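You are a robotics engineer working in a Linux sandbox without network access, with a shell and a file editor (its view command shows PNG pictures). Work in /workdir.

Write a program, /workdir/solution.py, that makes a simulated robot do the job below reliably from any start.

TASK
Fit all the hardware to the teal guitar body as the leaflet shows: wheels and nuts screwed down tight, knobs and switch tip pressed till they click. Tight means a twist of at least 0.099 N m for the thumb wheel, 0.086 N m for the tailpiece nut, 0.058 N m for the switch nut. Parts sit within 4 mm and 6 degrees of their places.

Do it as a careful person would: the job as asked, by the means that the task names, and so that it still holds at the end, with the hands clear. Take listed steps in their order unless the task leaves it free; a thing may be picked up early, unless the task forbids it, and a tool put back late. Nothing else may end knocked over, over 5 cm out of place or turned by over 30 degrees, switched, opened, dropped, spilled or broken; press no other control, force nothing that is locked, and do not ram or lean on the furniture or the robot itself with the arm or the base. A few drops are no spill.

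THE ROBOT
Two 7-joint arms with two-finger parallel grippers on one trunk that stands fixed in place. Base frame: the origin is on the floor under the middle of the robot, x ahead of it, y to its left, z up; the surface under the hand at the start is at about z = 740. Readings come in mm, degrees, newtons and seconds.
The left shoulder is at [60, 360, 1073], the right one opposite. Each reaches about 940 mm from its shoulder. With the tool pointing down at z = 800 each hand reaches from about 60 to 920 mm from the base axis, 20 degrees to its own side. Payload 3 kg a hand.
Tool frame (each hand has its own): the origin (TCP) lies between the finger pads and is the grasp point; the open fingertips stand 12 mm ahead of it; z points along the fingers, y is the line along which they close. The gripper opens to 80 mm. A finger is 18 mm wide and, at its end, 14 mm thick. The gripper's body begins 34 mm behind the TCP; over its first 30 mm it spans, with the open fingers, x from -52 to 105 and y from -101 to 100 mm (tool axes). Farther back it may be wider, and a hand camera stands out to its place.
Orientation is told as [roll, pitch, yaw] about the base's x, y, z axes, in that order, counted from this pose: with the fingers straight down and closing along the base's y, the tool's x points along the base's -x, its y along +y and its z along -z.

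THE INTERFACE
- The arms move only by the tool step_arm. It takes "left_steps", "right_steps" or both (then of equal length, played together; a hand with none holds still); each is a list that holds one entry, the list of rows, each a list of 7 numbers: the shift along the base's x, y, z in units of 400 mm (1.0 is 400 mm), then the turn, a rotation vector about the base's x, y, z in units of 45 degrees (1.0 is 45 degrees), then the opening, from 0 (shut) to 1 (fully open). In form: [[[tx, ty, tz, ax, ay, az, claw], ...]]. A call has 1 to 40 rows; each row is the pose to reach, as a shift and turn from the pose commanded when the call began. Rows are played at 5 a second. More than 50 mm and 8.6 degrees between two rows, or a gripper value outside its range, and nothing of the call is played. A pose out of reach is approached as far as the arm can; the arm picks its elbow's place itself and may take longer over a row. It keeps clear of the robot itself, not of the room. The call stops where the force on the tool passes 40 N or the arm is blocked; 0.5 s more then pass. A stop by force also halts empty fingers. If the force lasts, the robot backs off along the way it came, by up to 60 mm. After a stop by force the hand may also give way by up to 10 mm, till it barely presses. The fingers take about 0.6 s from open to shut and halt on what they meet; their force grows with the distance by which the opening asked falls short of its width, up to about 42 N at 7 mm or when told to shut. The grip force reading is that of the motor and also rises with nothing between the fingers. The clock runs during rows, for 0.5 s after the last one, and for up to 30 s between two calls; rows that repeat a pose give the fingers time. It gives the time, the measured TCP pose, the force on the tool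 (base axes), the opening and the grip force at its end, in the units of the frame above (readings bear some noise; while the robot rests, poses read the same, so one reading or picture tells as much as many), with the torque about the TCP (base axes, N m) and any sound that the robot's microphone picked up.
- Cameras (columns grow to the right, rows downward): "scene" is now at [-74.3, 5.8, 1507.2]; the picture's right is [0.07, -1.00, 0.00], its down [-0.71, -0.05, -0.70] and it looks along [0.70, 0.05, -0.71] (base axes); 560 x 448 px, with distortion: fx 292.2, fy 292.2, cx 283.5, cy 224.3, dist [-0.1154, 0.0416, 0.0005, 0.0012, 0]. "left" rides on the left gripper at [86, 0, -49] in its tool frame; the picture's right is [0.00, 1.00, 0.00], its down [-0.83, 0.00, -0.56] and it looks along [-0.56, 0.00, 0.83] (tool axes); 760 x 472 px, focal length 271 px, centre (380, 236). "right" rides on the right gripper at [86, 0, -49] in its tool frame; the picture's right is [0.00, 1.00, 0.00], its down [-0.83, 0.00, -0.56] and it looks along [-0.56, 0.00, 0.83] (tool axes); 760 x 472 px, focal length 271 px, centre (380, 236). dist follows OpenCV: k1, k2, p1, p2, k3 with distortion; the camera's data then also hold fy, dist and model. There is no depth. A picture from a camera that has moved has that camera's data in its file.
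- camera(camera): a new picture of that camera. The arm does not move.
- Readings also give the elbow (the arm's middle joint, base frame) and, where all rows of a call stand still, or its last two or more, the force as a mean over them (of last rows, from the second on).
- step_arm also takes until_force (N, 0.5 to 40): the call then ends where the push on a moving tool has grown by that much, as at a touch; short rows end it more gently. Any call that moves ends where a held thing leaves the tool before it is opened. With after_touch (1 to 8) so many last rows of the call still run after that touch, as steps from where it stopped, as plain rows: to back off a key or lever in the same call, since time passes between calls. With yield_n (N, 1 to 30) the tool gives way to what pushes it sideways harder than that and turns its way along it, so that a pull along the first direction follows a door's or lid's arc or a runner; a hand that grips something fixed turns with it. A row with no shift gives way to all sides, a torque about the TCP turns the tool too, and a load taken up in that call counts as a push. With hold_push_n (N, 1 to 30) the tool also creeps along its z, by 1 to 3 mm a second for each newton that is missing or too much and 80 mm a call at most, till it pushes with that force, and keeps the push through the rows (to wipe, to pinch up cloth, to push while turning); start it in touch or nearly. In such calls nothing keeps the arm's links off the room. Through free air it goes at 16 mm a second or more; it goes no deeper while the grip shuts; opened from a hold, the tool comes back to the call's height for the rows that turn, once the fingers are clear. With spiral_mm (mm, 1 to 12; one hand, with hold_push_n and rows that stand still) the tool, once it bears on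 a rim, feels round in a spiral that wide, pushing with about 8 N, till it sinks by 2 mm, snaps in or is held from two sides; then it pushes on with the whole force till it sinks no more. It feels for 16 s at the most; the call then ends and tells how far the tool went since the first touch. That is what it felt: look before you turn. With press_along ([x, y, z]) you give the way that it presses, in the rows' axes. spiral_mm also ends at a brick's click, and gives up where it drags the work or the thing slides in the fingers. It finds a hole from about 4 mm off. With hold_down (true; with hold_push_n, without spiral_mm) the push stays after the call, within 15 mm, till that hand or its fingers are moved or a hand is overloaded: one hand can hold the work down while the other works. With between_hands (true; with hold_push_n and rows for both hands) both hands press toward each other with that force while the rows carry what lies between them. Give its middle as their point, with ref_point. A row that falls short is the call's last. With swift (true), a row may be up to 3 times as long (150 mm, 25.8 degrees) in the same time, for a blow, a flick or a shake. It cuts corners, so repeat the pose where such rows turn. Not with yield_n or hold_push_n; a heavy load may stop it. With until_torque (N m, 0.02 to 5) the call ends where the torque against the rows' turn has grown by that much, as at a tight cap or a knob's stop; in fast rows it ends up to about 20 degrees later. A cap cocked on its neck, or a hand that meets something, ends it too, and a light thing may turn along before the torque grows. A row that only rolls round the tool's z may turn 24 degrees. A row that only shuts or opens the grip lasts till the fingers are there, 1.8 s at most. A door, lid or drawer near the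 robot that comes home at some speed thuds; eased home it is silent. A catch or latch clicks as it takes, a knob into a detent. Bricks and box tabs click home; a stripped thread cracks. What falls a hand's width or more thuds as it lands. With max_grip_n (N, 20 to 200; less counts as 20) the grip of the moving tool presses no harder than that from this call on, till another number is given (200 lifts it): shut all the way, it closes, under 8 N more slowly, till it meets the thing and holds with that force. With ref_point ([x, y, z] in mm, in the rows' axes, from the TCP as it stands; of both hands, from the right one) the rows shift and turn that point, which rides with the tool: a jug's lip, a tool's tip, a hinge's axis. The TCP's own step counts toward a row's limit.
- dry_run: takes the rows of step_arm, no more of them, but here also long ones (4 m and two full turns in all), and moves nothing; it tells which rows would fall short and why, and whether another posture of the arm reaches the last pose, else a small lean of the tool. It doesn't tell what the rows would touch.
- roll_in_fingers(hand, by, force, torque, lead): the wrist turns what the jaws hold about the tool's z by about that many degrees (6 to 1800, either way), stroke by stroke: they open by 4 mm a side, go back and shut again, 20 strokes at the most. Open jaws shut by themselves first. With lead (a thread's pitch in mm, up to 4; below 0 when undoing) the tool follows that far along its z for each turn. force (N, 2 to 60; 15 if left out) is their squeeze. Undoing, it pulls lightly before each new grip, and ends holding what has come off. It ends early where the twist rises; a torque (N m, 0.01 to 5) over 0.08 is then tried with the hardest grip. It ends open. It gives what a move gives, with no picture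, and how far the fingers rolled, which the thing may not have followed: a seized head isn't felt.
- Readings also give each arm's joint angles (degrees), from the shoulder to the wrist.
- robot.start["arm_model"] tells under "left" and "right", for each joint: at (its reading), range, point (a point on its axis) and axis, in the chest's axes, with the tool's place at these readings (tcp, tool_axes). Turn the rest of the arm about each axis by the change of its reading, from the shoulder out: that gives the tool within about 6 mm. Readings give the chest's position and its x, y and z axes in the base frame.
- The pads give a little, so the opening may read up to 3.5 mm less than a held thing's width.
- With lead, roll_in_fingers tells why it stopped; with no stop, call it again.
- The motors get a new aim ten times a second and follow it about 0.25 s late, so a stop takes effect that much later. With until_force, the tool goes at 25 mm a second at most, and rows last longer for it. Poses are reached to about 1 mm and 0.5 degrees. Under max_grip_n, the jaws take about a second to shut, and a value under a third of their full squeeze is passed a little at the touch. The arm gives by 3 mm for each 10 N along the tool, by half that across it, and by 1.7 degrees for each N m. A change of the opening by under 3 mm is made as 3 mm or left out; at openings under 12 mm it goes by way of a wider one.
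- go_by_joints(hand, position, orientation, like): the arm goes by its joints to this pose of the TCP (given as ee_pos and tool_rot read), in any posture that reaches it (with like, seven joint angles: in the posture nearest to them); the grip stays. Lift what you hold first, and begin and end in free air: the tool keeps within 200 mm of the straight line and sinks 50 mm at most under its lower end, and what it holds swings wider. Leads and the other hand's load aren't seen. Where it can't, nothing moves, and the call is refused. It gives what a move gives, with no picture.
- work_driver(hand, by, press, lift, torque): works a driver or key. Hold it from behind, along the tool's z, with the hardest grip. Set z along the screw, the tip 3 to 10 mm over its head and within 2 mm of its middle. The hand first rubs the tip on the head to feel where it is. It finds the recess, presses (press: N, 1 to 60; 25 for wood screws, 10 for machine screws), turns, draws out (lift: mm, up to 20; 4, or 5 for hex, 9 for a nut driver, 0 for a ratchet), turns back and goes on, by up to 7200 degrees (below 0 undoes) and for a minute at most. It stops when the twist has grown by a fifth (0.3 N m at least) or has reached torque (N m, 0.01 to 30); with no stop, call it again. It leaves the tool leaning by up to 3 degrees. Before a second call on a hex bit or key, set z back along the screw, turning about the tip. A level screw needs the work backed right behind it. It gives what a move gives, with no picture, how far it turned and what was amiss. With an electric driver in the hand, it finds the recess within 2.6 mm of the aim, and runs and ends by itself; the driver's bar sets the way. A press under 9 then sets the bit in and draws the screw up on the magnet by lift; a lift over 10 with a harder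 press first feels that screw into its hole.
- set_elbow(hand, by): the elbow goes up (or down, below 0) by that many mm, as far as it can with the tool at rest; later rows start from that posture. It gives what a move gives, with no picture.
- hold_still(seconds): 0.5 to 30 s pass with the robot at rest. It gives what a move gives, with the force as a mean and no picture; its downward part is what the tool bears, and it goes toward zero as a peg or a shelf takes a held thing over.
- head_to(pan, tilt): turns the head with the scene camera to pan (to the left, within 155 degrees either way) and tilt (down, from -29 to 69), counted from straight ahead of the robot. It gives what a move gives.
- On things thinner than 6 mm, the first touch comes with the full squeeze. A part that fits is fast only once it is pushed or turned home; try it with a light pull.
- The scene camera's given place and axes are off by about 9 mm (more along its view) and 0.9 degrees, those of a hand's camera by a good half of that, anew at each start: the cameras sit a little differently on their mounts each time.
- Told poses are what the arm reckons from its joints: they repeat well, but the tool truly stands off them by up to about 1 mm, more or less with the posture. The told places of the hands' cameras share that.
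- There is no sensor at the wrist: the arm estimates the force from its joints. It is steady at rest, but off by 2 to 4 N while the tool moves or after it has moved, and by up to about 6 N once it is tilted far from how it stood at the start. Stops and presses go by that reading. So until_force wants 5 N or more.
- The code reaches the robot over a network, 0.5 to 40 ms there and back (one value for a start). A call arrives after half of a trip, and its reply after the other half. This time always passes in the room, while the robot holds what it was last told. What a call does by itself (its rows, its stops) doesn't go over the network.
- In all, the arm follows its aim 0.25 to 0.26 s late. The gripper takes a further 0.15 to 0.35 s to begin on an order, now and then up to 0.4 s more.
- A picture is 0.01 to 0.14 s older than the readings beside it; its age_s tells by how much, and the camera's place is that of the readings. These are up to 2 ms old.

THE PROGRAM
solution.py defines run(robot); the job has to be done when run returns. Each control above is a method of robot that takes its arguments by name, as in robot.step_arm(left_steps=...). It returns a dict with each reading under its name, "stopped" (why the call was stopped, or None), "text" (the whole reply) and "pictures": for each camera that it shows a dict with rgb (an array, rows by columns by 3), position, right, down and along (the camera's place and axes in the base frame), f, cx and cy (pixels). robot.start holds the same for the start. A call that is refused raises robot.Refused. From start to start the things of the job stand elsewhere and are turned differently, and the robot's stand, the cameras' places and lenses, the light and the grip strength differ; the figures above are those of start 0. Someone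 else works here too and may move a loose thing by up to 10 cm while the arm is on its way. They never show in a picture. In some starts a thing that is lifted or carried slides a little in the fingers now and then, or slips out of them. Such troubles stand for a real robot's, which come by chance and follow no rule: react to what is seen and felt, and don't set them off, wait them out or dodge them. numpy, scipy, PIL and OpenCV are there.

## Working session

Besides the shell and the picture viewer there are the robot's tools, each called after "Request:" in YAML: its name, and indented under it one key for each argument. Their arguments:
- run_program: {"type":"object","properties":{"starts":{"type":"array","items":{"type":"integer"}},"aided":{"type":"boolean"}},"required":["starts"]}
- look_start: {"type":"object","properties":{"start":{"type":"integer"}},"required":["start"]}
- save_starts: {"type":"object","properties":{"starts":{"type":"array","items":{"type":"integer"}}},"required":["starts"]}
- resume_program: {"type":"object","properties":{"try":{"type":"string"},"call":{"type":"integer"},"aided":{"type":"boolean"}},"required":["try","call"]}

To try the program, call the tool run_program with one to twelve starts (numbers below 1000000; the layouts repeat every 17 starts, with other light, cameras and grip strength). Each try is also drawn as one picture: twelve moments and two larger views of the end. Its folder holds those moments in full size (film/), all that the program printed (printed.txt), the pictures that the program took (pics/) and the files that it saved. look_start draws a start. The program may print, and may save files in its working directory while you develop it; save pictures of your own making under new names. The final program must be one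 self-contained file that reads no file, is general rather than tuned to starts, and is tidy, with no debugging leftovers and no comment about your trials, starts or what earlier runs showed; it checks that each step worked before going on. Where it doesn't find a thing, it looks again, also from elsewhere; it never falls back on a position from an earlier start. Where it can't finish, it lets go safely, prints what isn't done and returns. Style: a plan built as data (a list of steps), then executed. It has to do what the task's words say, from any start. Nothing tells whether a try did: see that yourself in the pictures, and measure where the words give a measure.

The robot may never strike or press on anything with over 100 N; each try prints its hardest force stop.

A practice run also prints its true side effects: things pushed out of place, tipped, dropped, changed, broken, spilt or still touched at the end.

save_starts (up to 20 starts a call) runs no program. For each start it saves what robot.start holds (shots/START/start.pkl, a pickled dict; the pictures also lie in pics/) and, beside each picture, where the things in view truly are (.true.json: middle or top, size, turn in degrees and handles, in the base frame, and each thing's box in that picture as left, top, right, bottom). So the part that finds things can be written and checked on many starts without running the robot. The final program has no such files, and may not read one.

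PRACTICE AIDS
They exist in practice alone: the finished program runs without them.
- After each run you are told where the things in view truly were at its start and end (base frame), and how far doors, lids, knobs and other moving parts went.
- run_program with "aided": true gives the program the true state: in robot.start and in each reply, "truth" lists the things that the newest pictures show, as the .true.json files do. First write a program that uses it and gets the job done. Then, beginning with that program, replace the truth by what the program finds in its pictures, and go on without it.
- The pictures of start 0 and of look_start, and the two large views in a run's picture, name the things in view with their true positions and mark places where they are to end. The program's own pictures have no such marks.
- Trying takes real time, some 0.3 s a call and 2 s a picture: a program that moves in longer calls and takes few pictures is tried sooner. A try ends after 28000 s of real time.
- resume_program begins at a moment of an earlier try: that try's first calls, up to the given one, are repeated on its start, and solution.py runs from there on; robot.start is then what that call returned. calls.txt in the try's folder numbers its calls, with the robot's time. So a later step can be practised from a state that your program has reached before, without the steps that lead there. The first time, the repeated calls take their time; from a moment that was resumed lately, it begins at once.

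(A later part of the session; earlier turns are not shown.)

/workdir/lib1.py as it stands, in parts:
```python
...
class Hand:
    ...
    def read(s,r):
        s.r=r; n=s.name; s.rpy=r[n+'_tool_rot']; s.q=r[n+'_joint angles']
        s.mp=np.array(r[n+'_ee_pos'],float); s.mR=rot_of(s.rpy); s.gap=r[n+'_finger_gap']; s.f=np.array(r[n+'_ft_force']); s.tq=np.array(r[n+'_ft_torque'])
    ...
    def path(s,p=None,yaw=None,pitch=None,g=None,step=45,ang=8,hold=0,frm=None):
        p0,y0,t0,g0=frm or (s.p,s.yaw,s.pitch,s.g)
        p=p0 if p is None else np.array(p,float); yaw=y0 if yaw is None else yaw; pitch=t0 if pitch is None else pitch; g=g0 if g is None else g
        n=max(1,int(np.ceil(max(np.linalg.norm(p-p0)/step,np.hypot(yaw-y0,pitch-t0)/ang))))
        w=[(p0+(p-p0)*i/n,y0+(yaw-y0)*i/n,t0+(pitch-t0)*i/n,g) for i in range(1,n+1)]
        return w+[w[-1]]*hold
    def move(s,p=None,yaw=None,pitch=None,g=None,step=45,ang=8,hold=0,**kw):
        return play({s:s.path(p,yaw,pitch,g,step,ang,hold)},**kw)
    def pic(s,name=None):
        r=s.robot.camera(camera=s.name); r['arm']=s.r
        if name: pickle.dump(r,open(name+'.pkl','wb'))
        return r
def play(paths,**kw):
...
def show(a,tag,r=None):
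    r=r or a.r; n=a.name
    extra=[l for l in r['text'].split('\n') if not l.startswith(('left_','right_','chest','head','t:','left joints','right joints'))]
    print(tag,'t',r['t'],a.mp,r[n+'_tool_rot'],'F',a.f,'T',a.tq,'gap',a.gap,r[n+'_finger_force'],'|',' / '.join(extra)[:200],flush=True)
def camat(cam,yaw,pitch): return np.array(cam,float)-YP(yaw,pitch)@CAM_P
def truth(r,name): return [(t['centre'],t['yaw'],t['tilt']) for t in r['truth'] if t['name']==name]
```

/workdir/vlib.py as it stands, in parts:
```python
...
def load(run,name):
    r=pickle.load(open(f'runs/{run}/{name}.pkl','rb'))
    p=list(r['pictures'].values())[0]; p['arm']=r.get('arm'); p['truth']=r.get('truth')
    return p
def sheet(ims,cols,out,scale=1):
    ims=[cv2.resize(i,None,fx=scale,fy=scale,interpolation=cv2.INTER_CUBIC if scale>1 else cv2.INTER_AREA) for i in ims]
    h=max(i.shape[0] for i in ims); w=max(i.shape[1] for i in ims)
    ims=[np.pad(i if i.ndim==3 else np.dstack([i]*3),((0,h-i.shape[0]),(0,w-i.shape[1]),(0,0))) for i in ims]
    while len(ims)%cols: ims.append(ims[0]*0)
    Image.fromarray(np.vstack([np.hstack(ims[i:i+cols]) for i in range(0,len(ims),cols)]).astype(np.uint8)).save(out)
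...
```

Request:
run_program:
  starts: [2,3,4,6,7,9,10,11,12,13,15,16]
  aided: true

```text
start 2: the program ran to its end; ended at 20 s after 16 calls; force stops 0; side effects: none; picture: runs/011_start2/film.png
truly, at the start (base frame, mm): guitar body middle [459.0, -15.0, 775.0], turned -90.0 degrees; gold pickup middle [410.0, 268.0, 755.0], turned 178.0 degrees; pickup ring middle [497.0, 422.0, 744.0], turned -26.0 degrees; black pickup middle [352.0, 410.0, 755.0], turned 42.0 degrees; pickup ring middle [635.0, 397.0, 744.0], turned -161.0 degrees; guitar bridge middle [739.0, 208.0, 747.0], turned -18.0 degrees; tailpiece middle [589.0, 280.0, 746.0], turned 129.0 degrees; switch ring middle [383.0, -282.0, 759.0], turned -66.0 degrees; thumb wheel middle [279.0, -95.0, 744.0], turned -26.0 degrees; tailpiece nut middle [519.0, -340.0, 745.0], turned -180.0 degrees; thumb wheel middle [577.0, -327.0, 744.0], turned 6.0 degrees; tailpiece nut middle [389.0, -339.0, 745.0], turned -11.0 degrees; cream knob middle [447.0, -462.0, 748.0], turned 131.0 degrees; cream knob middle [450.0, -273.0, 748.0], turned -87.0 degrees; black knob middle [470.0, -337.0, 748.0], turned 56.0 degrees; black knob middle [456.0, -391.0, 748.0], turned -22.0 degrees
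truly, at the end (base frame, mm): guitar body middle [459.0, -15.0, 775.0], turned -90.0 degrees; gold pickup middle [410.0, 268.0, 755.0], turned 178.0 degrees; pickup ring middle [497.0, 422.0, 744.0], turned -26.0 degrees; black pickup middle [352.0, 410.0, 755.0], turned 42.0 degrees; pickup ring middle [635.0, 397.0, 744.0], turned -161.0 degrees; guitar bridge middle [739.0, 208.0, 747.0], turned -18.0 degrees; tailpiece middle [589.0, 280.0, 746.0], turned 129.0 degrees; switch ring middle [383.0, -282.0, 759.0], turned -66.0 degrees; thumb wheel middle [279.0, -95.0, 744.0], turned -26.0 degrees; tailpiece nut middle [519.0, -340.0, 745.0], turned -180.0 degrees; thumb wheel middle [577.0, -327.0, 744.0], turned 6.0 degrees; tailpiece nut middle [389.0, -339.0, 745.0], turned -11.0 degrees; cream knob middle [447.0, -462.0, 748.0], turned 131.0 degrees; cream knob middle [450.0, -273.0, 748.0], turned -87.0 degrees; black knob middle [470.0, -337.0, 748.0], turned 56.0 degrees; black knob middle [456.0, -391.0, 748.0], turned -22.0 degrees
41.76590132713318 1798441835.7406144

start 3: the program ran to its end; ended at 19 s after 16 calls; force stops 0; side effects: none; picture: runs/011_start3/film.png
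truly, at the start (base frame, mm): guitar body middle [497.0, -20.0, 775.0], turned -91.0 degrees; gold pickup middle [421.0, 232.0, 755.0], turned -155.0 degrees; pickup ring middle [523.0, 453.0, 744.0], turned -2.0 degrees; black pickup middle [343.0, 373.0, 755.0], turned 61.0 degrees; pickup ring middle [470.0, 352.0, 744.0], turned -74.0 degrees; guitar bridge middle [687.0, 244.0, 747.0], turned -68.0 degrees; tailpiece middle [671.0, 340.0, 746.0], turned 52.0 degrees; switch ring middle [430.0, -417.0, 759.0], turned -81.0 degrees; thumb wheel middle [725.0, -464.0, 744.0], turned 95.0 degrees; tailpiece nut middle [559.0, -434.0, 745.0], turned -154.0 degrees; thumb wheel middle [352.0, -336.0, 744.0], turned -75.0 degrees; tailpiece nut middle [603.0, -379.0, 745.0], turned -18.0 degrees; cream knob middle [416.0, -268.0, 748.0], turned -99.0 degrees; cream knob middle [362.0, -401.0, 748.0], turned -24.0 degrees; black knob middle [525.0, -297.0, 748.0], turned 83.0 degrees; black knob middle [712.0, -347.0, 748.0], turned -19.0 degrees
truly, at the end (base frame, mm): guitar body middle [497.0, -20.0, 775.0], turned -91.0 degrees; gold pickup middle [421.0, 232.0, 755.0], turned -155.0 degrees; pickup ring middle [523.0, 453.0, 744.0], turned -2.0 degrees; black pickup middle [343.0, 373.0, 755.0], turned 61.0 degrees; pickup ring middle [470.0, 352.0, 744.0], turned -74.0 degrees; guitar bridge middle [687.0, 244.0, 747.0], turned -68.0 degrees; tailpiece middle [671.0, 340.0, 746.0], turned 52.0 degrees; switch ring middle [430.0, -417.0, 759.0], turned -81.0 degrees; thumb wheel middle [725.0, -464.0, 744.0], turned 95.0 degrees; tailpiece nut middle [559.0, -434.0, 745.0], turned -154.0 degrees; thumb wheel middle [352.0, -336.0, 744.0], turned -75.0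 degrees; tailpiece nut middle [603.0, -379.0, 745.0], turned -18.0 degrees; cream knob middle [416.0, -268.0, 748.0], turned -99.0 degrees; cream knob middle [362.0, -401.0, 748.0], turned -24.0 degrees; black knob middle [525.0, -297.0, 748.0], turned 83.0 degrees; black knob middle [712.0, -347.0, 748.0], turned -19.0 degrees
53.967193603515625 1798441861.05733

start 4: the program ran to its end; ended at 21 s after 16 calls; force stops 0; side effects: none; picture: runs/011_start4/film.png
truly, at the start (base frame, mm): guitar body middle [495.0, 6.0, 775.0], turned -84.0 degrees; gold pickup middle [557.0, 365.0, 755.0], turned 154.0 degrees; pickup ring middle [385.0, 276.0, 744.0], turned 93.0 degrees; black pickup middle [405.0, 350.0, 755.0], turned -92.0 degrees; pickup ring middle [434.0, 481.0, 744.0], turned -106.0 degrees; guitar bridge middle [773.0, 388.0, 747.0], turned 43.0 degrees; tailpiece middle [782.0, 163.0, 746.0], turned 107.0 degrees; switch ring middle [405.0, -399.0, 759.0], turned -79.0 degrees; thumb wheel middle [494.0, -247.0, 744.0], turned -55.0 degrees; tailpiece nut middle [382.0, -281.0, 745.0], turned -139.0 degrees; thumb wheel middle [539.0, -422.0, 744.0], turned 138.0 degrees; tailpiece nut middle [447.0, -285.0, 745.0], turned 139.0 degrees; cream knob middle [476.0, -377.0, 748.0], turned -112.0 degrees; cream knob middle [618.0, -384.0, 748.0], turned 16.0 degrees; black knob middle [555.0, -327.0, 748.0], turned 90.0 degrees; black knob middle [615.0, -254.0, 748.0], turned 81.0 degrees
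truly, at the end (base frame, mm): guitar body middle [495.0, 6.0, 775.0], turned -84.0 degrees; gold pickup middle [557.0, 365.0, 755.0], turned 154.0 degrees; pickup ring middle [385.0, 276.0, 744.0], turned 93.0 degrees; black pickup middle [405.0, 350.0, 755.0], turned -92.0 degrees; pickup ring middle [434.0, 481.0, 744.0], turned -106.0 degrees; guitar bridge middle [773.0, 388.0, 747.0], turned 43.0 degrees; tailpiece middle [782.0, 163.0, 746.0], turned 107.0 degrees; switch ring middle [405.0, -399.0, 759.0], turned -79.0 degrees; thumb wheel middle [494.0, -247.0, 744.0], turned -55.0 degrees; tailpiece nut middle [382.0, -281.0, 745.0], turned -139.0 degrees; thumb wheel middle [539.0, -422.0, 744.0], turned 138.0 degrees; tailpiece nut middle [447.0, -285.0, 745.0], turned 139.0 degrees; cream knob middle [476.0, -377.0, 748.0], turned -112.0 degrees; cream knob middle [618.0, -384.0, 748.0], turned 16.0 degrees; black knob middle [555.0, -327.0, 748.0], turned 90.0 degrees; black knob middle [615.0, -254.0, 748.0], turned 81.0 degrees
40.45974898338318 1798441814.393409

start 6: the program ran to its end; ended at 21 s after 16 calls; force stops 0; side effects: none; picture: runs/011_start6/film.png
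truly, at the start (base frame, mm): guitar body middle [478.0, -62.0, 775.0], turned -91.0 degrees; gold pickup middle [395.0, 270.0, 755.0], turned 12.0 degrees; pickup ring middle [454.0, 359.0, 744.0], turned 90.0 degrees; black pickup middle [322.0, 393.0, 755.0], turned -76.0 degrees; pickup ring middle [638.0, 287.0, 744.0], turned 142.0 degrees; guitar bridge middle [521.0, 233.0, 747.0], turned 127.0 degrees; tailpiece middle [753.0, 271.0, 746.0], turned -108.0 degrees; switch ring middle [376.0, -453.0, 759.0], turned -73.0 degrees; thumb wheel middle [477.0, -303.0, 744.0], turned 18.0 degrees; tailpiece nut middle [338.0, -311.0, 745.0], turned 111.0 degrees; thumb wheel middle [328.0, -513.0, 744.0], turned 4.0 degrees; tailpiece nut middle [268.0, -101.0, 745.0], turned 128.0 degrees; cream knob middle [286.0, -203.0, 748.0], turned 92.0 degrees; cream knob middle [452.0, -416.0, 748.0], turned -104.0 degrees; black knob middle [345.0, -368.0, 748.0], turned -64.0 degrees; black knob middle [673.0, -420.0, 748.0], turned -40.0 degrees
truly, at the end (base frame, mm): guitar body middle [478.0, -62.0, 775.0], turned -91.0 degrees; gold pickup middle [395.0, 270.0, 755.0], turned 12.0 degrees; pickup ring middle [454.0, 359.0, 744.0], turned 90.0 degrees; black pickup middle [322.0, 393.0, 755.0], turned -76.0 degrees; pickup ring middle [638.0, 287.0, 744.0], turned 142.0 degrees; guitar bridge middle [521.0, 233.0, 747.0], turned 127.0 degrees; tailpiece middle [753.0, 271.0, 746.0], turned -108.0 degrees; switch ring middle [376.0, -453.0, 759.0], turned -73.0 degrees; thumb wheel middle [477.0, -303.0, 744.0], turned 18.0 degrees; tailpiece nut middle [338.0, -311.0, 745.0], turned 111.0 degrees; thumb wheel middle [328.0, -513.0, 744.0], turned 4.0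 degrees; tailpiece nut middle [268.0, -101.0, 745.0], turned 128.0 degrees; cream knob middle [286.0, -203.0, 748.0], turned 92.0 degrees; cream knob middle [452.0, -416.0, 748.0], turned -104.0 degrees; black knob middle [345.0, -368.0, 748.0], turned -64.0 degrees; black knob middle [673.0, -420.0, 748.0], turned -40.0 degrees
41.28943705558777 1798441814.4875617

start 7: the program ran to its end; ended at 20 s after 16 calls; force stops 0; side effects: none; picture: runs/011_start7/film.png
truly, at the start (base frame, mm): guitar body middle [565.0, -18.0, 775.0], turned -90.0 degrees; gold pickup middle [427.0, 273.0, 755.0], turned 110.0 degrees; pickup ring middle [707.0, 370.0, 744.0], turned 87.0 degrees; black pickup middle [573.0, 395.0, 755.0], turned 4.0 degrees; pickup ring middle [435.0, 429.0, 744.0], turned 99.0 degrees; guitar bridge middle [592.0, 238.0, 747.0], turned 48.0 degrees; tailpiece middle [769.0, 274.0, 746.0], turned 158.0 degrees; switch ring middle [569.0, -323.0, 759.0], turned -99.0 degrees; thumb wheel middle [456.0, -364.0, 744.0], turned 19.0 degrees; tailpiece nut middle [628.0, -292.0, 745.0], turned -121.0 degrees; thumb wheel middle [387.0, -422.0, 744.0], turned -19.0 degrees; tailpiece nut middle [466.0, -246.0, 745.0], turned 122.0 degrees; cream knob middle [505.0, -410.0, 748.0], turned -173.0 degrees; cream knob middle [480.0, -471.0, 748.0], turned -114.0 degrees; black knob middle [412.0, -268.0, 748.0], turned -20.0 degrees; black knob middle [642.0, -450.0, 748.0], turned 74.0 degrees
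truly, at the end (base frame, mm): guitar body middle [565.0, -18.0, 775.0], turned -90.0 degrees; gold pickup middle [427.0, 273.0, 755.0], turned 110.0 degrees; pickup ring middle [707.0, 370.0, 744.0], turned 87.0 degrees; black pickup middle [573.0, 395.0, 755.0], turned 4.0 degrees; pickup ring middle [435.0, 429.0, 744.0], turned 99.0 degrees; guitar bridge middle [592.0, 238.0, 747.0], turned 48.0 degrees; tailpiece middle [769.0, 274.0, 746.0], turned 158.0 degrees; switch ring middle [569.0, -323.0, 759.0], turned -99.0 degrees; thumb wheel middle [456.0, -364.0, 744.0], turned 19.0 degrees; tailpiece nut middle [628.0, -292.0, 745.0], turned -121.0 degrees; thumb wheel middle [387.0, -422.0, 744.0], turned -19.0 degrees; tailpiece nut middle [466.0, -246.0, 745.0], turned 122.0 degrees; cream knob middle [505.0, -410.0, 748.0], turned -173.0 degrees; cream knob middle [480.0, -471.0, 748.0], turned -114.0 degrees; black knob middle [412.0, -268.0, 748.0], turned -20.0 degrees; black knob middle [642.0, -450.0, 748.0], turned 74.0 degrees
58.07903456687927 1798441860.1168745

start 9: the program ran to its end; ended at 19 s after 16 calls; force stops 0; side effects: none; picture: runs/011_start9/film.png
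truly, at the start (base frame, mm): guitar body middle [551.0, 7.0, 775.0], turned -85.0 degrees; gold pickup middle [463.0, 392.0, 755.0], turned 29.0 degrees; pickup ring middle [617.0, 263.0, 744.0], turned -91.0 degrees; black pickup middle [420.0, 251.0, 755.0], turned 89.0 degrees; pickup ring middle [599.0, 440.0, 744.0], turned 42.0 degrees; guitar bridge middle [769.0, 415.0, 747.0], turned -38.0 degrees; tailpiece middle [700.0, 396.0, 746.0], turned -4.0 degrees; switch ring middle [625.0, -338.0, 759.0], turned -108.0 degrees; thumb wheel middle [540.0, -352.0, 744.0], turned 126.0 degrees; tailpiece nut middle [698.0, -441.0, 745.0], turned 137.0 degrees; thumb wheel middle [476.0, -305.0, 744.0], turned -42.0 degrees; tailpiece nut middle [465.0, -415.0, 745.0], turned -147.0 degrees; cream knob middle [458.0, -357.0, 748.0], turned 69.0 degrees; cream knob middle [481.0, -234.0, 748.0], turned 175.0 degrees; black knob middle [647.0, -405.0, 748.0], turned 170.0 degrees; black knob middle [559.0, -287.0, 748.0], turned 101.0 degrees
truly, at the end (base frame, mm): guitar body middle [551.0, 7.0, 775.0], turned -85.0 degrees; gold pickup middle [463.0, 392.0, 755.0], turned 29.0 degrees; pickup ring middle [617.0, 263.0, 744.0], turned -91.0 degrees; black pickup middle [420.0, 251.0, 755.0], turned 89.0 degrees; pickup ring middle [599.0, 440.0, 744.0], turned 42.0 degrees; guitar bridge middle [769.0, 415.0, 747.0], turned -38.0 degrees; tailpiece middle [700.0, 396.0, 746.0], turned -4.0 degrees; switch ring middle [625.0, -338.0, 759.0], turned -108.0 degrees; thumb wheel middle [540.0, -352.0, 744.0], turned 126.0 degrees; tailpiece nut middle [698.0, -441.0, 745.0], turned 137.0 degrees; thumb wheel middle [476.0, -305.0, 744.0], turned -42.0 degrees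; tailpiece nut middle [465.0, -415.0, 745.0], turned -147.0 degrees; cream knob middle [458.0, -357.0, 748.0], turned 69.0 degrees; cream knob middle [481.0, -234.0, 748.0], turned 175.0 degrees; black knob middle [647.0, -405.0, 748.0], turned 170.0 degrees; black knob middle [559.0, -287.0, 748.0], turned 101.0 degrees
50.60314655303955 1798441861.2400033

start 10: the program ran to its end; ended at 20 s after 16 calls; force stops 0; side effects: none; picture: runs/011_start10/film.png
truly, at the start (base frame, mm): guitar body middle [559.0, -17.0, 775.0], turned -90.0 degrees; gold pickup middle [442.0, 300.0, 755.0], turned 116.0 degrees; pickup ring middle [681.0, 258.0, 744.0], turned -102.0 degrees; black pickup middle [569.0, 252.0, 755.0], turned 81.0 degrees; pickup ring middle [619.0, 444.0, 744.0], turned -10.0 degrees; guitar bridge middle [799.0, 171.0, 747.0], turned 119.0 degrees; tailpiece middle [778.0, 273.0, 746.0], turned 175.0 degrees; switch ring middle [541.0, -279.0, 759.0], turned -65.0 degrees; thumb wheel middle [430.0, -407.0, 744.0], turned 168.0 degrees; tailpiece nut middle [648.0, -286.0, 745.0], turned 156.0 degrees; thumb wheel middle [380.0, -32.0, 744.0], turned 85.0 degrees; tailpiece nut middle [814.0, -365.0, 745.0], turned -23.0 degrees; cream knob middle [534.0, -440.0, 748.0], turned -17.0 degrees; cream knob middle [620.0, -390.0, 748.0], turned -164.0 degrees; black knob middle [672.0, -451.0, 748.0], turned -101.0 degrees; black knob middle [413.0, -265.0, 748.0], turned 59.0 degrees
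truly, at the end (base frame, mm): guitar body middle [559.0, -17.0, 775.0], turned -90.0 degrees; gold pickup middle [442.0, 300.0, 755.0], turned 116.0 degrees; pickup ring middle [681.0, 258.0, 744.0], turned -102.0 degrees; black pickup middle [569.0, 252.0, 755.0], turned 81.0 degrees; pickup ring middle [619.0, 444.0, 744.0], turned -10.0 degrees; guitar bridge middle [799.0, 171.0, 747.0], turned 119.0 degrees; tailpiece middle [778.0, 273.0, 746.0], turned 175.0 degrees; switch ring middle [541.0, -279.0, 759.0], turned -65.0 degrees; thumb wheel middle [430.0, -407.0, 744.0], turned 168.0 degrees; tailpiece nut middle [648.0, -286.0, 745.0], turned 156.0 degrees; thumb wheel middle [380.0, -32.0, 744.0], turned 85.0 degrees; tailpiece nut middle [814.0, -365.0, 745.0], turned -23.0 degrees; cream knob middle [534.0, -440.0, 748.0], turned -17.0 degrees; cream knob middle [620.0, -390.0, 748.0], turned -164.0 degrees; black knob middle [672.0, -451.0, 748.0], turned -101.0 degrees; black knob middle [413.0, -265.0, 748.0], turned 59.0 degrees
37.416298389434814 1798441814.5919971

start 11: the program ran to its end; ended at 21 s after 16 calls; force stops 0; side effects: none; picture: runs/011_start11/film.png
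truly, at the start (base frame, mm): guitar body middle [665.0, 82.0, 775.0], turned -90.0 degrees; gold pickup middle [604.0, 338.0, 755.0], turned -75.0 degrees; pickup ring middle [734.0, 351.0, 744.0], turned 80.0 degrees; black pickup middle [609.0, 508.0, 755.0], turned 159.0 degrees; pickup ring middle [523.0, 456.0, 744.0], turned 164.0 degrees; guitar bridge middle [679.0, 420.0, 747.0], turned 87.0 degrees; tailpiece middle [818.0, 442.0, 746.0], turned -124.0 degrees; switch ring middle [611.0, -304.0, 759.0], turned -104.0 degrees; thumb wheel middle [637.0, -364.0, 744.0], turned 18.0 degrees; tailpiece nut middle [594.0, -238.0, 745.0], turned -152.0 degrees; thumb wheel middle [675.0, -232.0, 744.0], turned 18.0 degrees; tailpiece nut middle [647.0, -148.0, 745.0], turned -125.0 degrees; cream knob middle [728.0, -154.0, 748.0], turned 60.0 degrees; cream knob middle [541.0, -259.0, 748.0], turned 38.0 degrees; black knob middle [569.0, -150.0, 748.0], turned -179.0 degrees; black knob middle [491.0, -301.0, 748.0], turned 111.0 degrees
truly, at the end (base frame, mm): guitar body middle [665.0, 82.0, 775.0], turned -90.0 degrees; gold pickup middle [604.0, 338.0, 755.0], turned -75.0 degrees; pickup ring middle [734.0, 351.0, 744.0], turned 80.0 degrees; black pickup middle [609.0, 508.0, 755.0], turned 159.0 degrees; pickup ring middle [523.0, 456.0, 744.0], turned 164.0 degrees; guitar bridge middle [679.0, 420.0, 747.0], turned 87.0 degrees; tailpiece middle [818.0, 442.0, 746.0], turned -124.0 degrees; switch ring middle [611.0, -304.0, 759.0], turned -104.0 degrees; thumb wheel middle [637.0, -364.0, 744.0], turned 18.0 degrees; tailpiece nut middle [594.0, -238.0, 745.0], turned -152.0 degrees; thumb wheel middle [675.0, -232.0, 744.0], turned 18.0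 degrees; tailpiece nut middle [647.0, -148.0, 745.0], turned -125.0 degrees; cream knob middle [728.0, -154.0, 748.0], turned 60.0 degrees; cream knob middle [541.0, -259.0, 748.0], turned 38.0 degrees; black knob middle [569.0, -150.0, 748.0], turned -179.0 degrees; black knob middle [491.0, -301.0, 748.0], turned 111.0 degrees
49.17744183540344 1798441837.547459

start 12: the program ran to its end; ended at 20 s after 16 calls; force stops 0; side effects: none; picture: runs/011_start12/film.png
truly, at the start (base frame, mm): guitar body middle [574.0, -3.0, 775.0], turned -93.0 degrees; gold pickup middle [474.0, 449.0, 755.0], turned -87.0 degrees; pickup ring middle [717.0, 394.0, 744.0], turned -29.0 degrees; black pickup middle [451.0, 375.0, 755.0], turned -85.0 degrees; pickup ring middle [574.0, 305.0, 744.0], turned -16.0 degrees; guitar bridge middle [828.0, 236.0, 747.0], turned -37.0 degrees; tailpiece middle [841.0, 322.0, 746.0], turned 91.0 degrees; switch ring middle [579.0, -373.0, 759.0], turned -78.0 degrees; thumb wheel middle [382.0, -25.0, 744.0], turned -138.0 degrees; tailpiece nut middle [634.0, -364.0, 745.0], turned 91.0 degrees; thumb wheel middle [400.0, -266.0, 744.0], turned 121.0 degrees; tailpiece nut middle [556.0, -284.0, 745.0], turned 114.0 degrees; cream knob middle [473.0, -384.0, 748.0], turned 35.0 degrees; cream knob middle [747.0, -411.0, 748.0], turned 12.0 degrees; black knob middle [520.0, -424.0, 748.0], turned 3.0 degrees; black knob middle [450.0, -244.0, 748.0], turned -156.0 degrees
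truly, at the end (base frame, mm): guitar body middle [574.0, -3.0, 775.0], turned -93.0 degrees; gold pickup middle [474.0, 449.0, 755.0], turned -87.0 degrees; pickup ring middle [717.0, 394.0, 744.0], turned -29.0 degrees; black pickup middle [451.0, 375.0, 755.0], turned -85.0 degrees; pickup ring middle [574.0, 305.0, 744.0], turned -16.0 degrees; guitar bridge middle [828.0, 236.0, 747.0], turned -37.0 degrees; tailpiece middle [841.0, 322.0, 746.0], turned 91.0 degrees; switch ring middle [579.0, -373.0, 759.0], turned -78.0 degrees; thumb wheel middle [382.0, -25.0, 744.0], turned -138.0 degrees; tailpiece nut middle [634.0, -364.0, 745.0], turned 91.0 degrees; thumb wheel middle [400.0, -266.0, 744.0], turned 121.0 degrees; tailpiece nut middle [556.0, -284.0, 745.0], turned 114.0 degrees; cream knob middle [473.0, -384.0, 748.0], turned 35.0 degrees; cream knob middle [747.0, -411.0, 748.0], turned 12.0 degrees; black knob middle [520.0, -424.0, 748.0], turned 3.0 degrees; black knob middle [450.0, -244.0, 748.0], turned -156.0 degrees
37.26024317741394 1798441814.2773042

start 13: the program ran to its end; ended at 20 s after 16 calls; force stops 0; side effects: none; picture: runs/011_start13/film.png
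truly, at the start (base frame, mm): guitar body middle [449.0, -69.0, 775.0], turned -88.0 degrees; gold pickup middle [383.0, 362.0, 755.0], turned -105.0 degrees; pickup ring middle [425.0, 195.0, 744.0], turned 152.0 degrees; black pickup middle [384.0, 286.0, 755.0], turned -92.0 degrees; pickup ring middle [316.0, 197.0, 744.0], turned 168.0 degrees; guitar bridge middle [631.0, 331.0, 747.0], turned -160.0 degrees; tailpiece middle [521.0, 296.0, 746.0], turned 152.0 degrees; switch ring middle [352.0, -345.0, 759.0], turned -68.0 degrees; thumb wheel middle [534.0, -296.0, 744.0], turned -68.0 degrees; tailpiece nut middle [332.0, -433.0, 745.0], turned -110.0 degrees; thumb wheel middle [362.0, -493.0, 744.0], turned 71.0 degrees; tailpiece nut middle [527.0, -359.0, 745.0], turned 160.0 degrees; cream knob middle [552.0, -425.0, 748.0], turned -93.0 degrees; cream knob middle [293.0, -368.0, 748.0], turned 103.0 degrees; black knob middle [452.0, -340.0, 748.0], turned 9.0 degrees; black knob middle [710.0, -459.0, 748.0], turned -45.0 degrees
truly, at the end (base frame, mm): guitar body middle [449.0, -69.0, 775.0], turned -88.0 degrees; gold pickup middle [383.0, 362.0, 755.0], turned -105.0 degrees; pickup ring middle [425.0, 195.0, 744.0], turned 152.0 degrees; black pickup middle [384.0, 286.0, 755.0], turned -92.0 degrees; pickup ring middle [316.0, 197.0, 744.0], turned 168.0 degrees; guitar bridge middle [631.0, 331.0, 747.0], turned -160.0 degrees; tailpiece middle [521.0, 296.0, 746.0], turned 152.0 degrees; switch ring middle [352.0, -345.0, 759.0], turned -68.0 degrees; thumb wheel middle [534.0, -296.0, 744.0], turned -68.0 degrees; tailpiece nut middle [332.0, -433.0, 745.0], turned -110.0 degrees; thumb wheel middle [362.0, -493.0, 744.0], turned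 71.0 degrees; tailpiece nut middle [527.0, -359.0, 745.0], turned 160.0 degrees; cream knob middle [552.0, -425.0, 748.0], turned -93.0 degrees; cream knob middle [293.0, -368.0, 748.0], turned 103.0 degrees; black knob middle [452.0, -340.0, 748.0], turned 9.0 degrees; black knob middle [710.0, -459.0, 748.0], turned -45.0 degrees
54.44277906417847 1798441862.7298958

start 15: the program ran to its end; ended at 20 s after 16 calls; force stops 0; side effects: none; picture: runs/011_start15/film.png
truly, at the start (base frame, mm): guitar body middle [618.0, -65.0, 775.0], turned -91.0 degrees; gold pickup middle [509.0, 216.0, 755.0], turned -67.0 degrees; pickup ring middle [494.0, 390.0, 744.0], turned -165.0 degrees; black pickup middle [676.0, 199.0, 755.0], turned 2.0 degrees; pickup ring middle [693.0, 354.0, 744.0], turned 32.0 degrees; guitar bridge middle [821.0, 108.0, 747.0], turned 173.0 degrees; tailpiece middle [861.0, 315.0, 746.0], turned 133.0 degrees; switch ring middle [508.0, -451.0, 759.0], turned -82.0 degrees; thumb wheel middle [642.0, -479.0, 744.0], turned -84.0 degrees; tailpiece nut middle [662.0, -354.0, 745.0], turned -130.0 degrees; thumb wheel middle [564.0, -370.0, 744.0], turned -48.0 degrees; tailpiece nut middle [588.0, -531.0, 745.0], turned -107.0 degrees; cream knob middle [468.0, -525.0, 748.0], turned 93.0 degrees; cream knob middle [581.0, -429.0, 748.0], turned 113.0 degrees; black knob middle [599.0, -296.0, 748.0], turned 166.0 degrees; black knob middle [482.0, -349.0, 748.0], turned 92.0 degrees
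truly, at the end (base frame, mm): guitar body middle [618.0, -65.0, 775.0], turned -91.0 degrees; pickup ring middle [494.0, 390.0, 744.0], turned -165.0 degrees; black pickup middle [676.0, 199.0, 755.0], turned 2.0 degrees; guitar bridge middle [821.0, 108.0, 747.0], turned 173.0 degrees; tailpiece middle [861.0, 315.0, 746.0], turned 133.0 degrees; switch ring middle [508.0, -451.0, 759.0], turned -82.0 degrees; thumb wheel middle [642.0, -479.0, 744.0], turned -84.0 degrees; tailpiece nut middle [662.0, -354.0, 745.0], turned -130.0 degrees; thumb wheel middle [564.0, -370.0, 744.0], turned -48.0 degrees; tailpiece nut middle [588.0, -531.0, 745.0], turned -107.0 degrees; cream knob middle [468.0, -525.0, 748.0], turned 93.0 degrees; cream knob middle [581.0, -429.0, 748.0], turned 113.0 degrees; black knob middle [599.0, -296.0, 748.0], turned 166.0 degrees; black knob middle [482.0, -349.0, 748.0], turned 92.0 degrees; switch nut middle [647.0, -301.0, 744.0], turned -102.0 degrees; switch tip middle [500.0, -393.0, 746.0], turned 141.0 degrees
46.80533576011658 1798441837.2037857

start 16: the program ran to its end; ended at 19 s after 16 calls; force stops 0; side effects: none; picture: runs/011_start16/film.png
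truly, at the start (base frame, mm): guitar body middle [516.0, -89.0, 775.0], turned -90.0 degrees; gold pickup middle [484.0, 166.0, 755.0], turned -96.0 degrees; pickup ring middle [596.0, 213.0, 744.0], turned -29.0 degrees; black pickup middle [445.0, 356.0, 755.0], turned 54.0 degrees; pickup ring middle [589.0, 425.0, 744.0], turned 82.0 degrees; guitar bridge middle [770.0, 138.0, 747.0], turned 154.0 degrees; tailpiece middle [352.0, 256.0, 746.0], turned 139.0 degrees; switch ring middle [497.0, -472.0, 759.0], turned -73.0 degrees; thumb wheel middle [360.0, -373.0, 744.0], turned 103.0 degrees; tailpiece nut middle [617.0, -505.0, 745.0], turned -80.0 degrees; thumb wheel middle [614.0, -335.0, 744.0], turned 166.0 degrees; tailpiece nut middle [308.0, -297.0, 745.0], turned -119.0 degrees; cream knob middle [333.0, -138.0, 748.0], turned 143.0 degrees; cream knob middle [317.0, -228.0, 748.0], turned 169.0 degrees; black knob middle [562.0, -475.0, 748.0], turned -69.0 degrees; black knob middle [723.0, -418.0, 748.0], turned -56.0 degrees
truly, at the end (base frame, mm): guitar body middle [516.0, -89.0, 775.0], turned -90.0 degrees; gold pickup middle [484.0, 166.0, 755.0], turned -96.0 degrees; pickup ring middle [596.0, 213.0, 744.0], turned -29.0 degrees; black pickup middle [445.0, 356.0, 755.0], turned 54.0 degrees; pickup ring middle [589.0, 425.0, 744.0], turned 82.0 degrees; guitar bridge middle [770.0, 138.0, 747.0], turned 154.0 degrees; tailpiece middle [352.0, 256.0, 746.0], turned 139.0 degrees; switch ring middle [497.0, -472.0, 759.0], turned -73.0 degrees; thumb wheel middle [360.0, -373.0, 744.0], turned 103.0 degrees; tailpiece nut middle [617.0, -505.0, 745.0], turned -80.0 degrees; thumb wheel middle [614.0, -335.0, 744.0], turned 166.0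 degrees; tailpiece nut middle [308.0, -297.0, 745.0], turned -119.0 degrees; cream knob middle [333.0, -138.0, 748.0], turned 143.0 degrees; cream knob middle [317.0, -228.0, 748.0], turned 169.0 degrees; black knob middle [562.0, -475.0, 748.0], turned -69.0 degrees; black knob middle [723.0, -418.0, 748.0], turned -56.0 degrees
41.74132227897644 1798441834.41013
```

```bash
cd /workdir; cat >> vlib.py <<'E'
import glob,os
def surv(i,name):
    run=[os.path.basename(d) for d in glob.glob(f'runs/01[01]_start{i}')][0]
    return load(run,name)
STARTS=[i for i in range(17) if i!=14]
E
python3 - <<'E'
from vlib import *
sheet([surv(0,n)['rgb'] for n in ('AR','AL','BR','BL','C1R','C0L')],2,'v/a.png')
E
```

```text
(no output)
```

View /workdir/v/a.png

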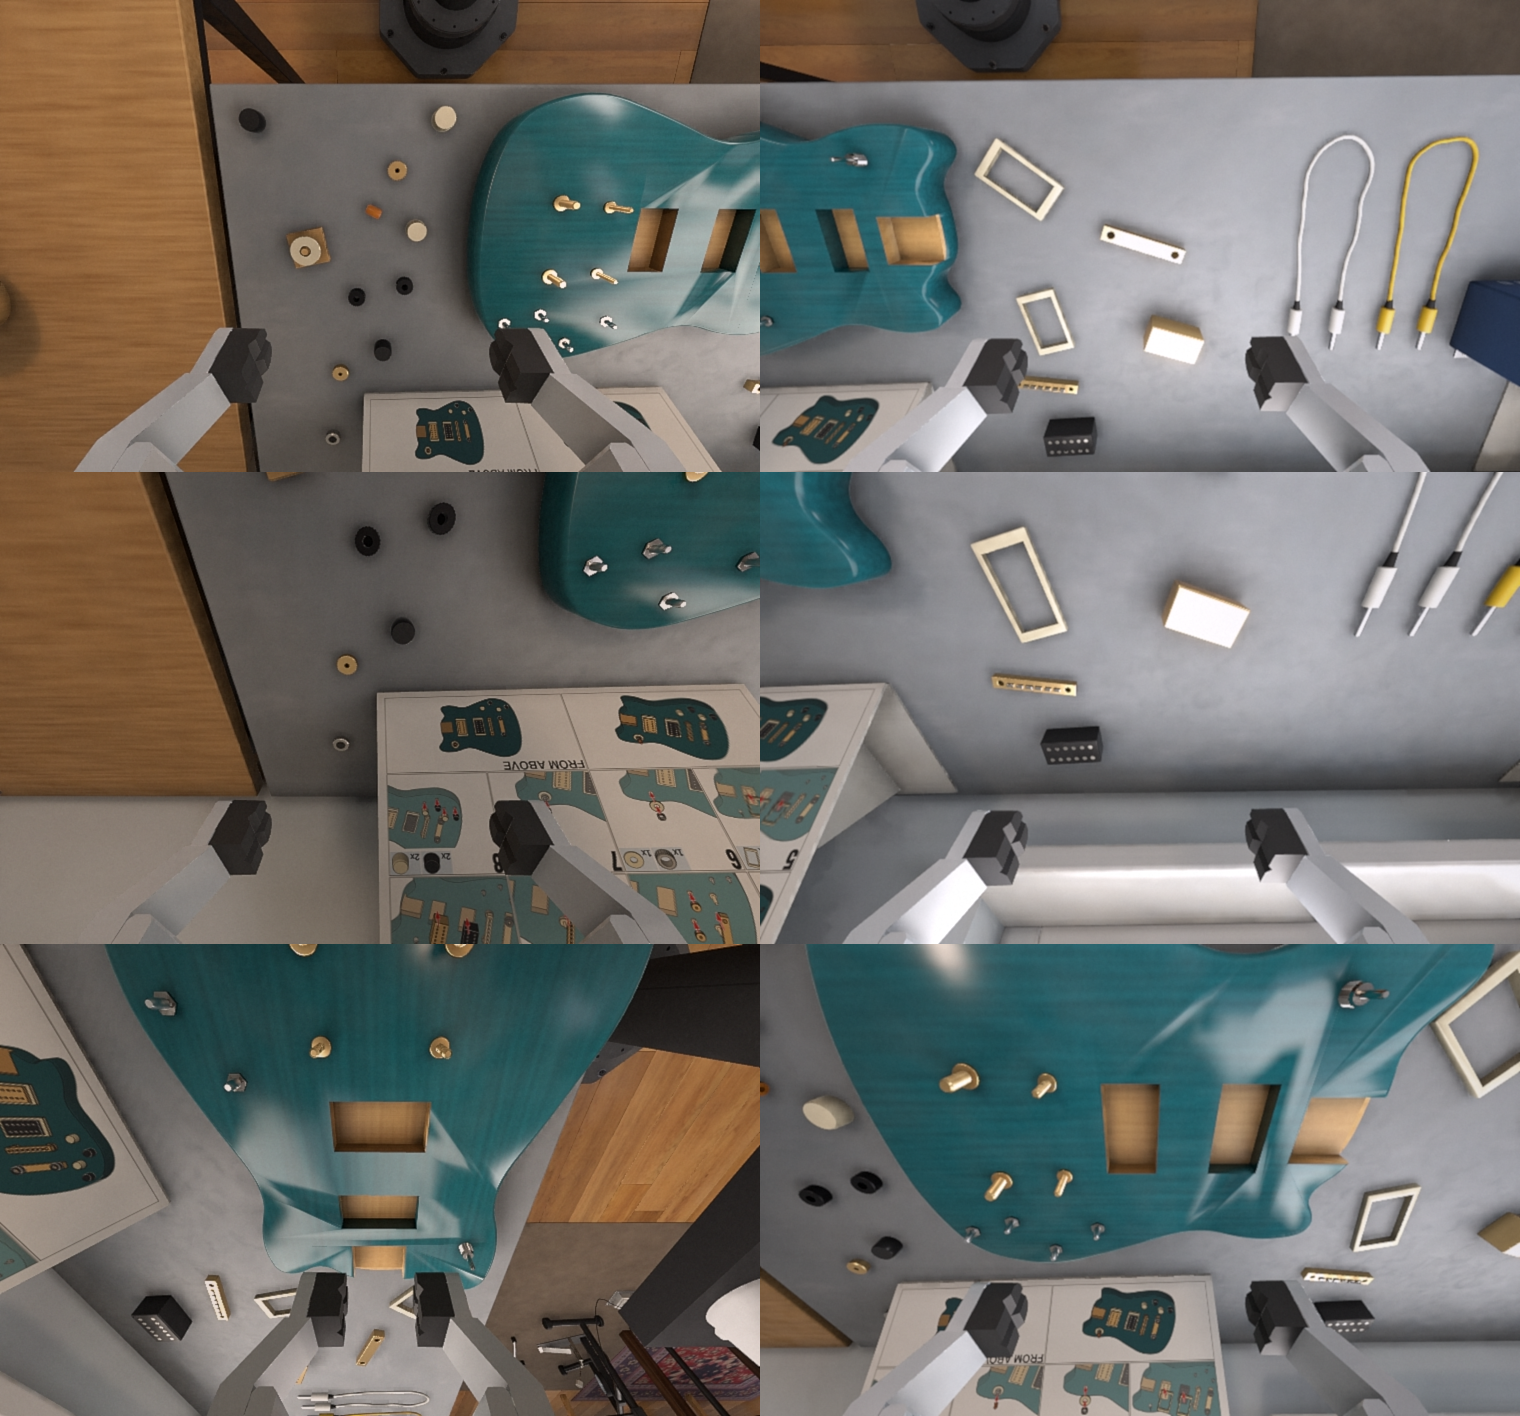

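```bash
cd /workdir; cat > ex6.py <<'E'
def Rz(a): a=np.radians(a); return np.array([[np.cos(a),-np.sin(a)],[np.sin(a),np.cos(a)]])
def near(y,c=0): return (y-c+90)%180-90+c
def run(robot):
    L=Hand(robot,'left'); R=Hand(robot,'right'); S=robot.start
    (gx,gy,_),gyaw,_=truth(S,'guitar body')[0]
    def G(x,y): return np.array([gx,gy])+Rz(gyaw)@[x-4.2,y+0.7]
    play({L:L.path([420,450,1000],0,0),R:R.path([420,-450,1000],0,0)})
    def look(h,name,tag=None):
        r=h.pic(tag); print('    truth',name,truth(r,name))
    def pick(h,xy,z,yaw,w):
        h.move([*xy[:2],850],yaw,0,min(1,(w+16)/80)); h.move([*xy[:2],z],hold=1); h.move(g=0,hold=3); show(h,'grip'); h.move([*xy[:2],860])
    def insert(h,xy,z,yaw,name,push=8,tag='x'):
        h.move([*xy,860],yaw); h.move([*xy,z],hold=1); look(h,name,tag+'hover')
        h.move(hold=10,hold_push_n=push,spiral_mm=3); show(h,'spiral'); look(h,name,tag+'in')
    def release(h,name,tag='x'):
        h.move(g=(h.gap+8)/80,hold=2); h.move(h.p+[0,0,60],hold=1); look(h,name,tag+'out')
    def screw(h,name,lead,hi,lo,w,n=12,tq=0.2):
        op=(w+7)/80
        for i in range(n):
            W=h.path(g=op,hold=2); W+=h.path(yaw=hi,ang=23.9,frm=W[-1]); W+=h.path(g=0,hold=2,frm=W[-1]); play({h:W}); 
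            r=h.move(h.p-[0,0,lead*(hi-lo)/360],lo,ang=23.9,until_torque=tq); show(h,f'stroke {h.q}')
            if i%2==0 or r['stopped']: look(h,name)
            if r['stopped']: break
        for i in range(6):
            h.move(yaw=h.yaw-3,hold=3); show(h,'slow')
        look(h,name,'tight')
    def az(h,xy): return np.degrees(np.arctan2(xy[1]+360,xy[0]-60))
    if gx==497:
        pick(R,truth(S,'thumb wheel')[1][0],753,0,22); p=G(-55,-37); insert(R,p,824,0,'thumb wheel'); screw(R,'thumb wheel',0.8,az(R,p)+195,az(R,p)-100,22); release(R,'thumb wheel')
    if gx==495:
        c,y,_=truth(S,'tailpiece')[0]; pick(L,c,753,near(y+90),18); insert(L,G(-107,0),822,gyaw+90,'tailpiece',tag='t'); release(L,'tailpiece','t'); L.move([420,450,1000],0,0)
        pick(R,truth(S,'tailpiece nut')[1][0],753,0,22); p=G(-107,-41); insert(R,p,822,0,'tailpiece nut'); screw(R,'tailpiece nut',1.0,az(R,p)+195,az(R,p)-100,22); release(R,'tailpiece nut')
    if gx==565:
        c,y,_=truth(S,'black pickup')[0]; pick(L,c,772,near(y+90,-30),38); insert(L,G(0,0),818,gyaw+90,'black pickup',tag='p'); release(L,'black pickup','p')
        c,y,_=truth(S,'pickup ring')[1]; pick(L,c,753,near(y+90),50); insert(L,G(0,0),812,gyaw+90,'pickup ring',tag='r'); release(L,'pickup ring','r')
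        c,y,_=truth(S,'guitar bridge')[0]; pick(L,c,753,near(y+90),14); insert(L,G(-55,0),824,gyaw+90,'guitar bridge',tag='b'); release(L,'guitar bridge','b')
    if gx==618:
        pick(R,truth(S,'switch ring')[0][0],766,0,36); p=G(125,86); insert(R,p,816,0,'switch ring',tag='s'); release(R,'switch ring','s')
        pick(R,[647,-301],753,0,20); insert(R,p,809,0,'switch nut',tag='n'); screw(R,'switch nut',0.8,80,-70,20,tq=0.15); release(R,'switch nut')
    if gx==559:
        for k,(nm,i,xy,w) in enumerate((('cream knob',0,(-33,-96),25),('black knob',1,(-77,-125),25))):
            pick(R,truth(S,nm)[i][0],756,0,25); p=G(*xy); insert(R,p,815,0,nm,push=8 if k==0 else 25,tag=f'k{k}')
            if k==0:
                for j in range(14): R.move(R.p-[0,0,1.0],hold=2); show(R,'press')
            look(R,nm); R.move(R.p+[0,0,8],until_force=6,step=1); show(R,'pull'); release(R,nm,f'k{k}')
    if gx in (462,478,449,516):
        for h,o,sg in ((R,L,1),(L,R,-1)):
            for k,(yaw,g,d,z) in enumerate(((-55,1,70,130),(-10,0,50,110),(40,0.5,80,150),(90,1,50,120),(135,0.25,70,140),(180,0,40,120),(225,0.75,70,140))):
                yaw*=sg; c=np.r_[G(-10,0)-d*Rz(yaw)[:,0],782+z]
                h.move(camat(c,yaw,0),yaw,0,g,hold=3); h.pic(f'D{k}'+h.name[0].upper()); print(h.q)
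            h.move(h.p+[0,0,50],0); h.move([400,-420*sg,1000],0,0,1)
    if gx==439:
        R.move([400,-60,880],0,0,0.3); 
        for k,y in enumerate((0,90,180)):
            R.move(yaw=y,ang=23); L.move(camat([400,170,900],-90,-55),-90,-55,hold=2); L.pic(f'H{k}'); pickle.dump(R.r,open(f'HR{k}.pkl','wb'))
        L.move([420,450,1000],0,0)
        for yaw,pitch in ((90,-35),(-90,55),(-90,65)):
            R.move([480,-380,850],yaw,pitch); R.move([480,-380,790]); R.move([480,-380,740],step=2,until_force=6); show(R,f'tilt {pitch} {R.q}'); R.move([480,-380,850]); R.move(pitch=0)
E
cat lib1.py ex6.py > solution.py; python3 - <<'E'
from vlib import *
sheet([surv(8,'AR')['rgb']],1,'v/a.png')
print([(t['name'],t['centre']) for t in surv(8,'AR')['truth'] if t['centre'][1]<-200])
E
```

```text
[('switch ring', [382.0, -470.0, 759.0]), ('thumb wheel', [344.0, -278.0, 744.0]), ('tailpiece nut', [639.0, -408.0, 745.0]), ('thumb wheel', [584.0, -473.0, 744.0]), ('tailpiece nut', [368.0, -371.0, 745.0]), ('cream knob', [447.0, -460.0, 748.0]), ('cream knob', [649.0, -477.0, 748.0]), ('black knob', [560.0, -290.0, 748.0]), ('black knob', [507.0, -480.0, 748.0])]
```

```bash
cd /workdir; python3 - <<'E'
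s=open('ex6.py').read()
i=s.index("        L.move([420,450,1000],0,0)\n        for yaw,pitch")
s=s[:i]+'''        L.move([420,450,1000],0,0); R.move([420,-450,1000],0,0)
        for yaw,pitch in ((0,-35),(0,-25),(0,50),(0,62)):
            L.move([520,430,850],yaw,pitch,0.2); L.move([520,430,790]); L.move([520,430,740],step=2,until_force=6); show(L,f'tilt {pitch} {L.q}'); L.move([520,430,850])
        L.move(pitch=0)
'''
open('ex6.py','w').write(s)
E
cat lib1.py ex6.py > solution.py
```

```text
(no output)
```

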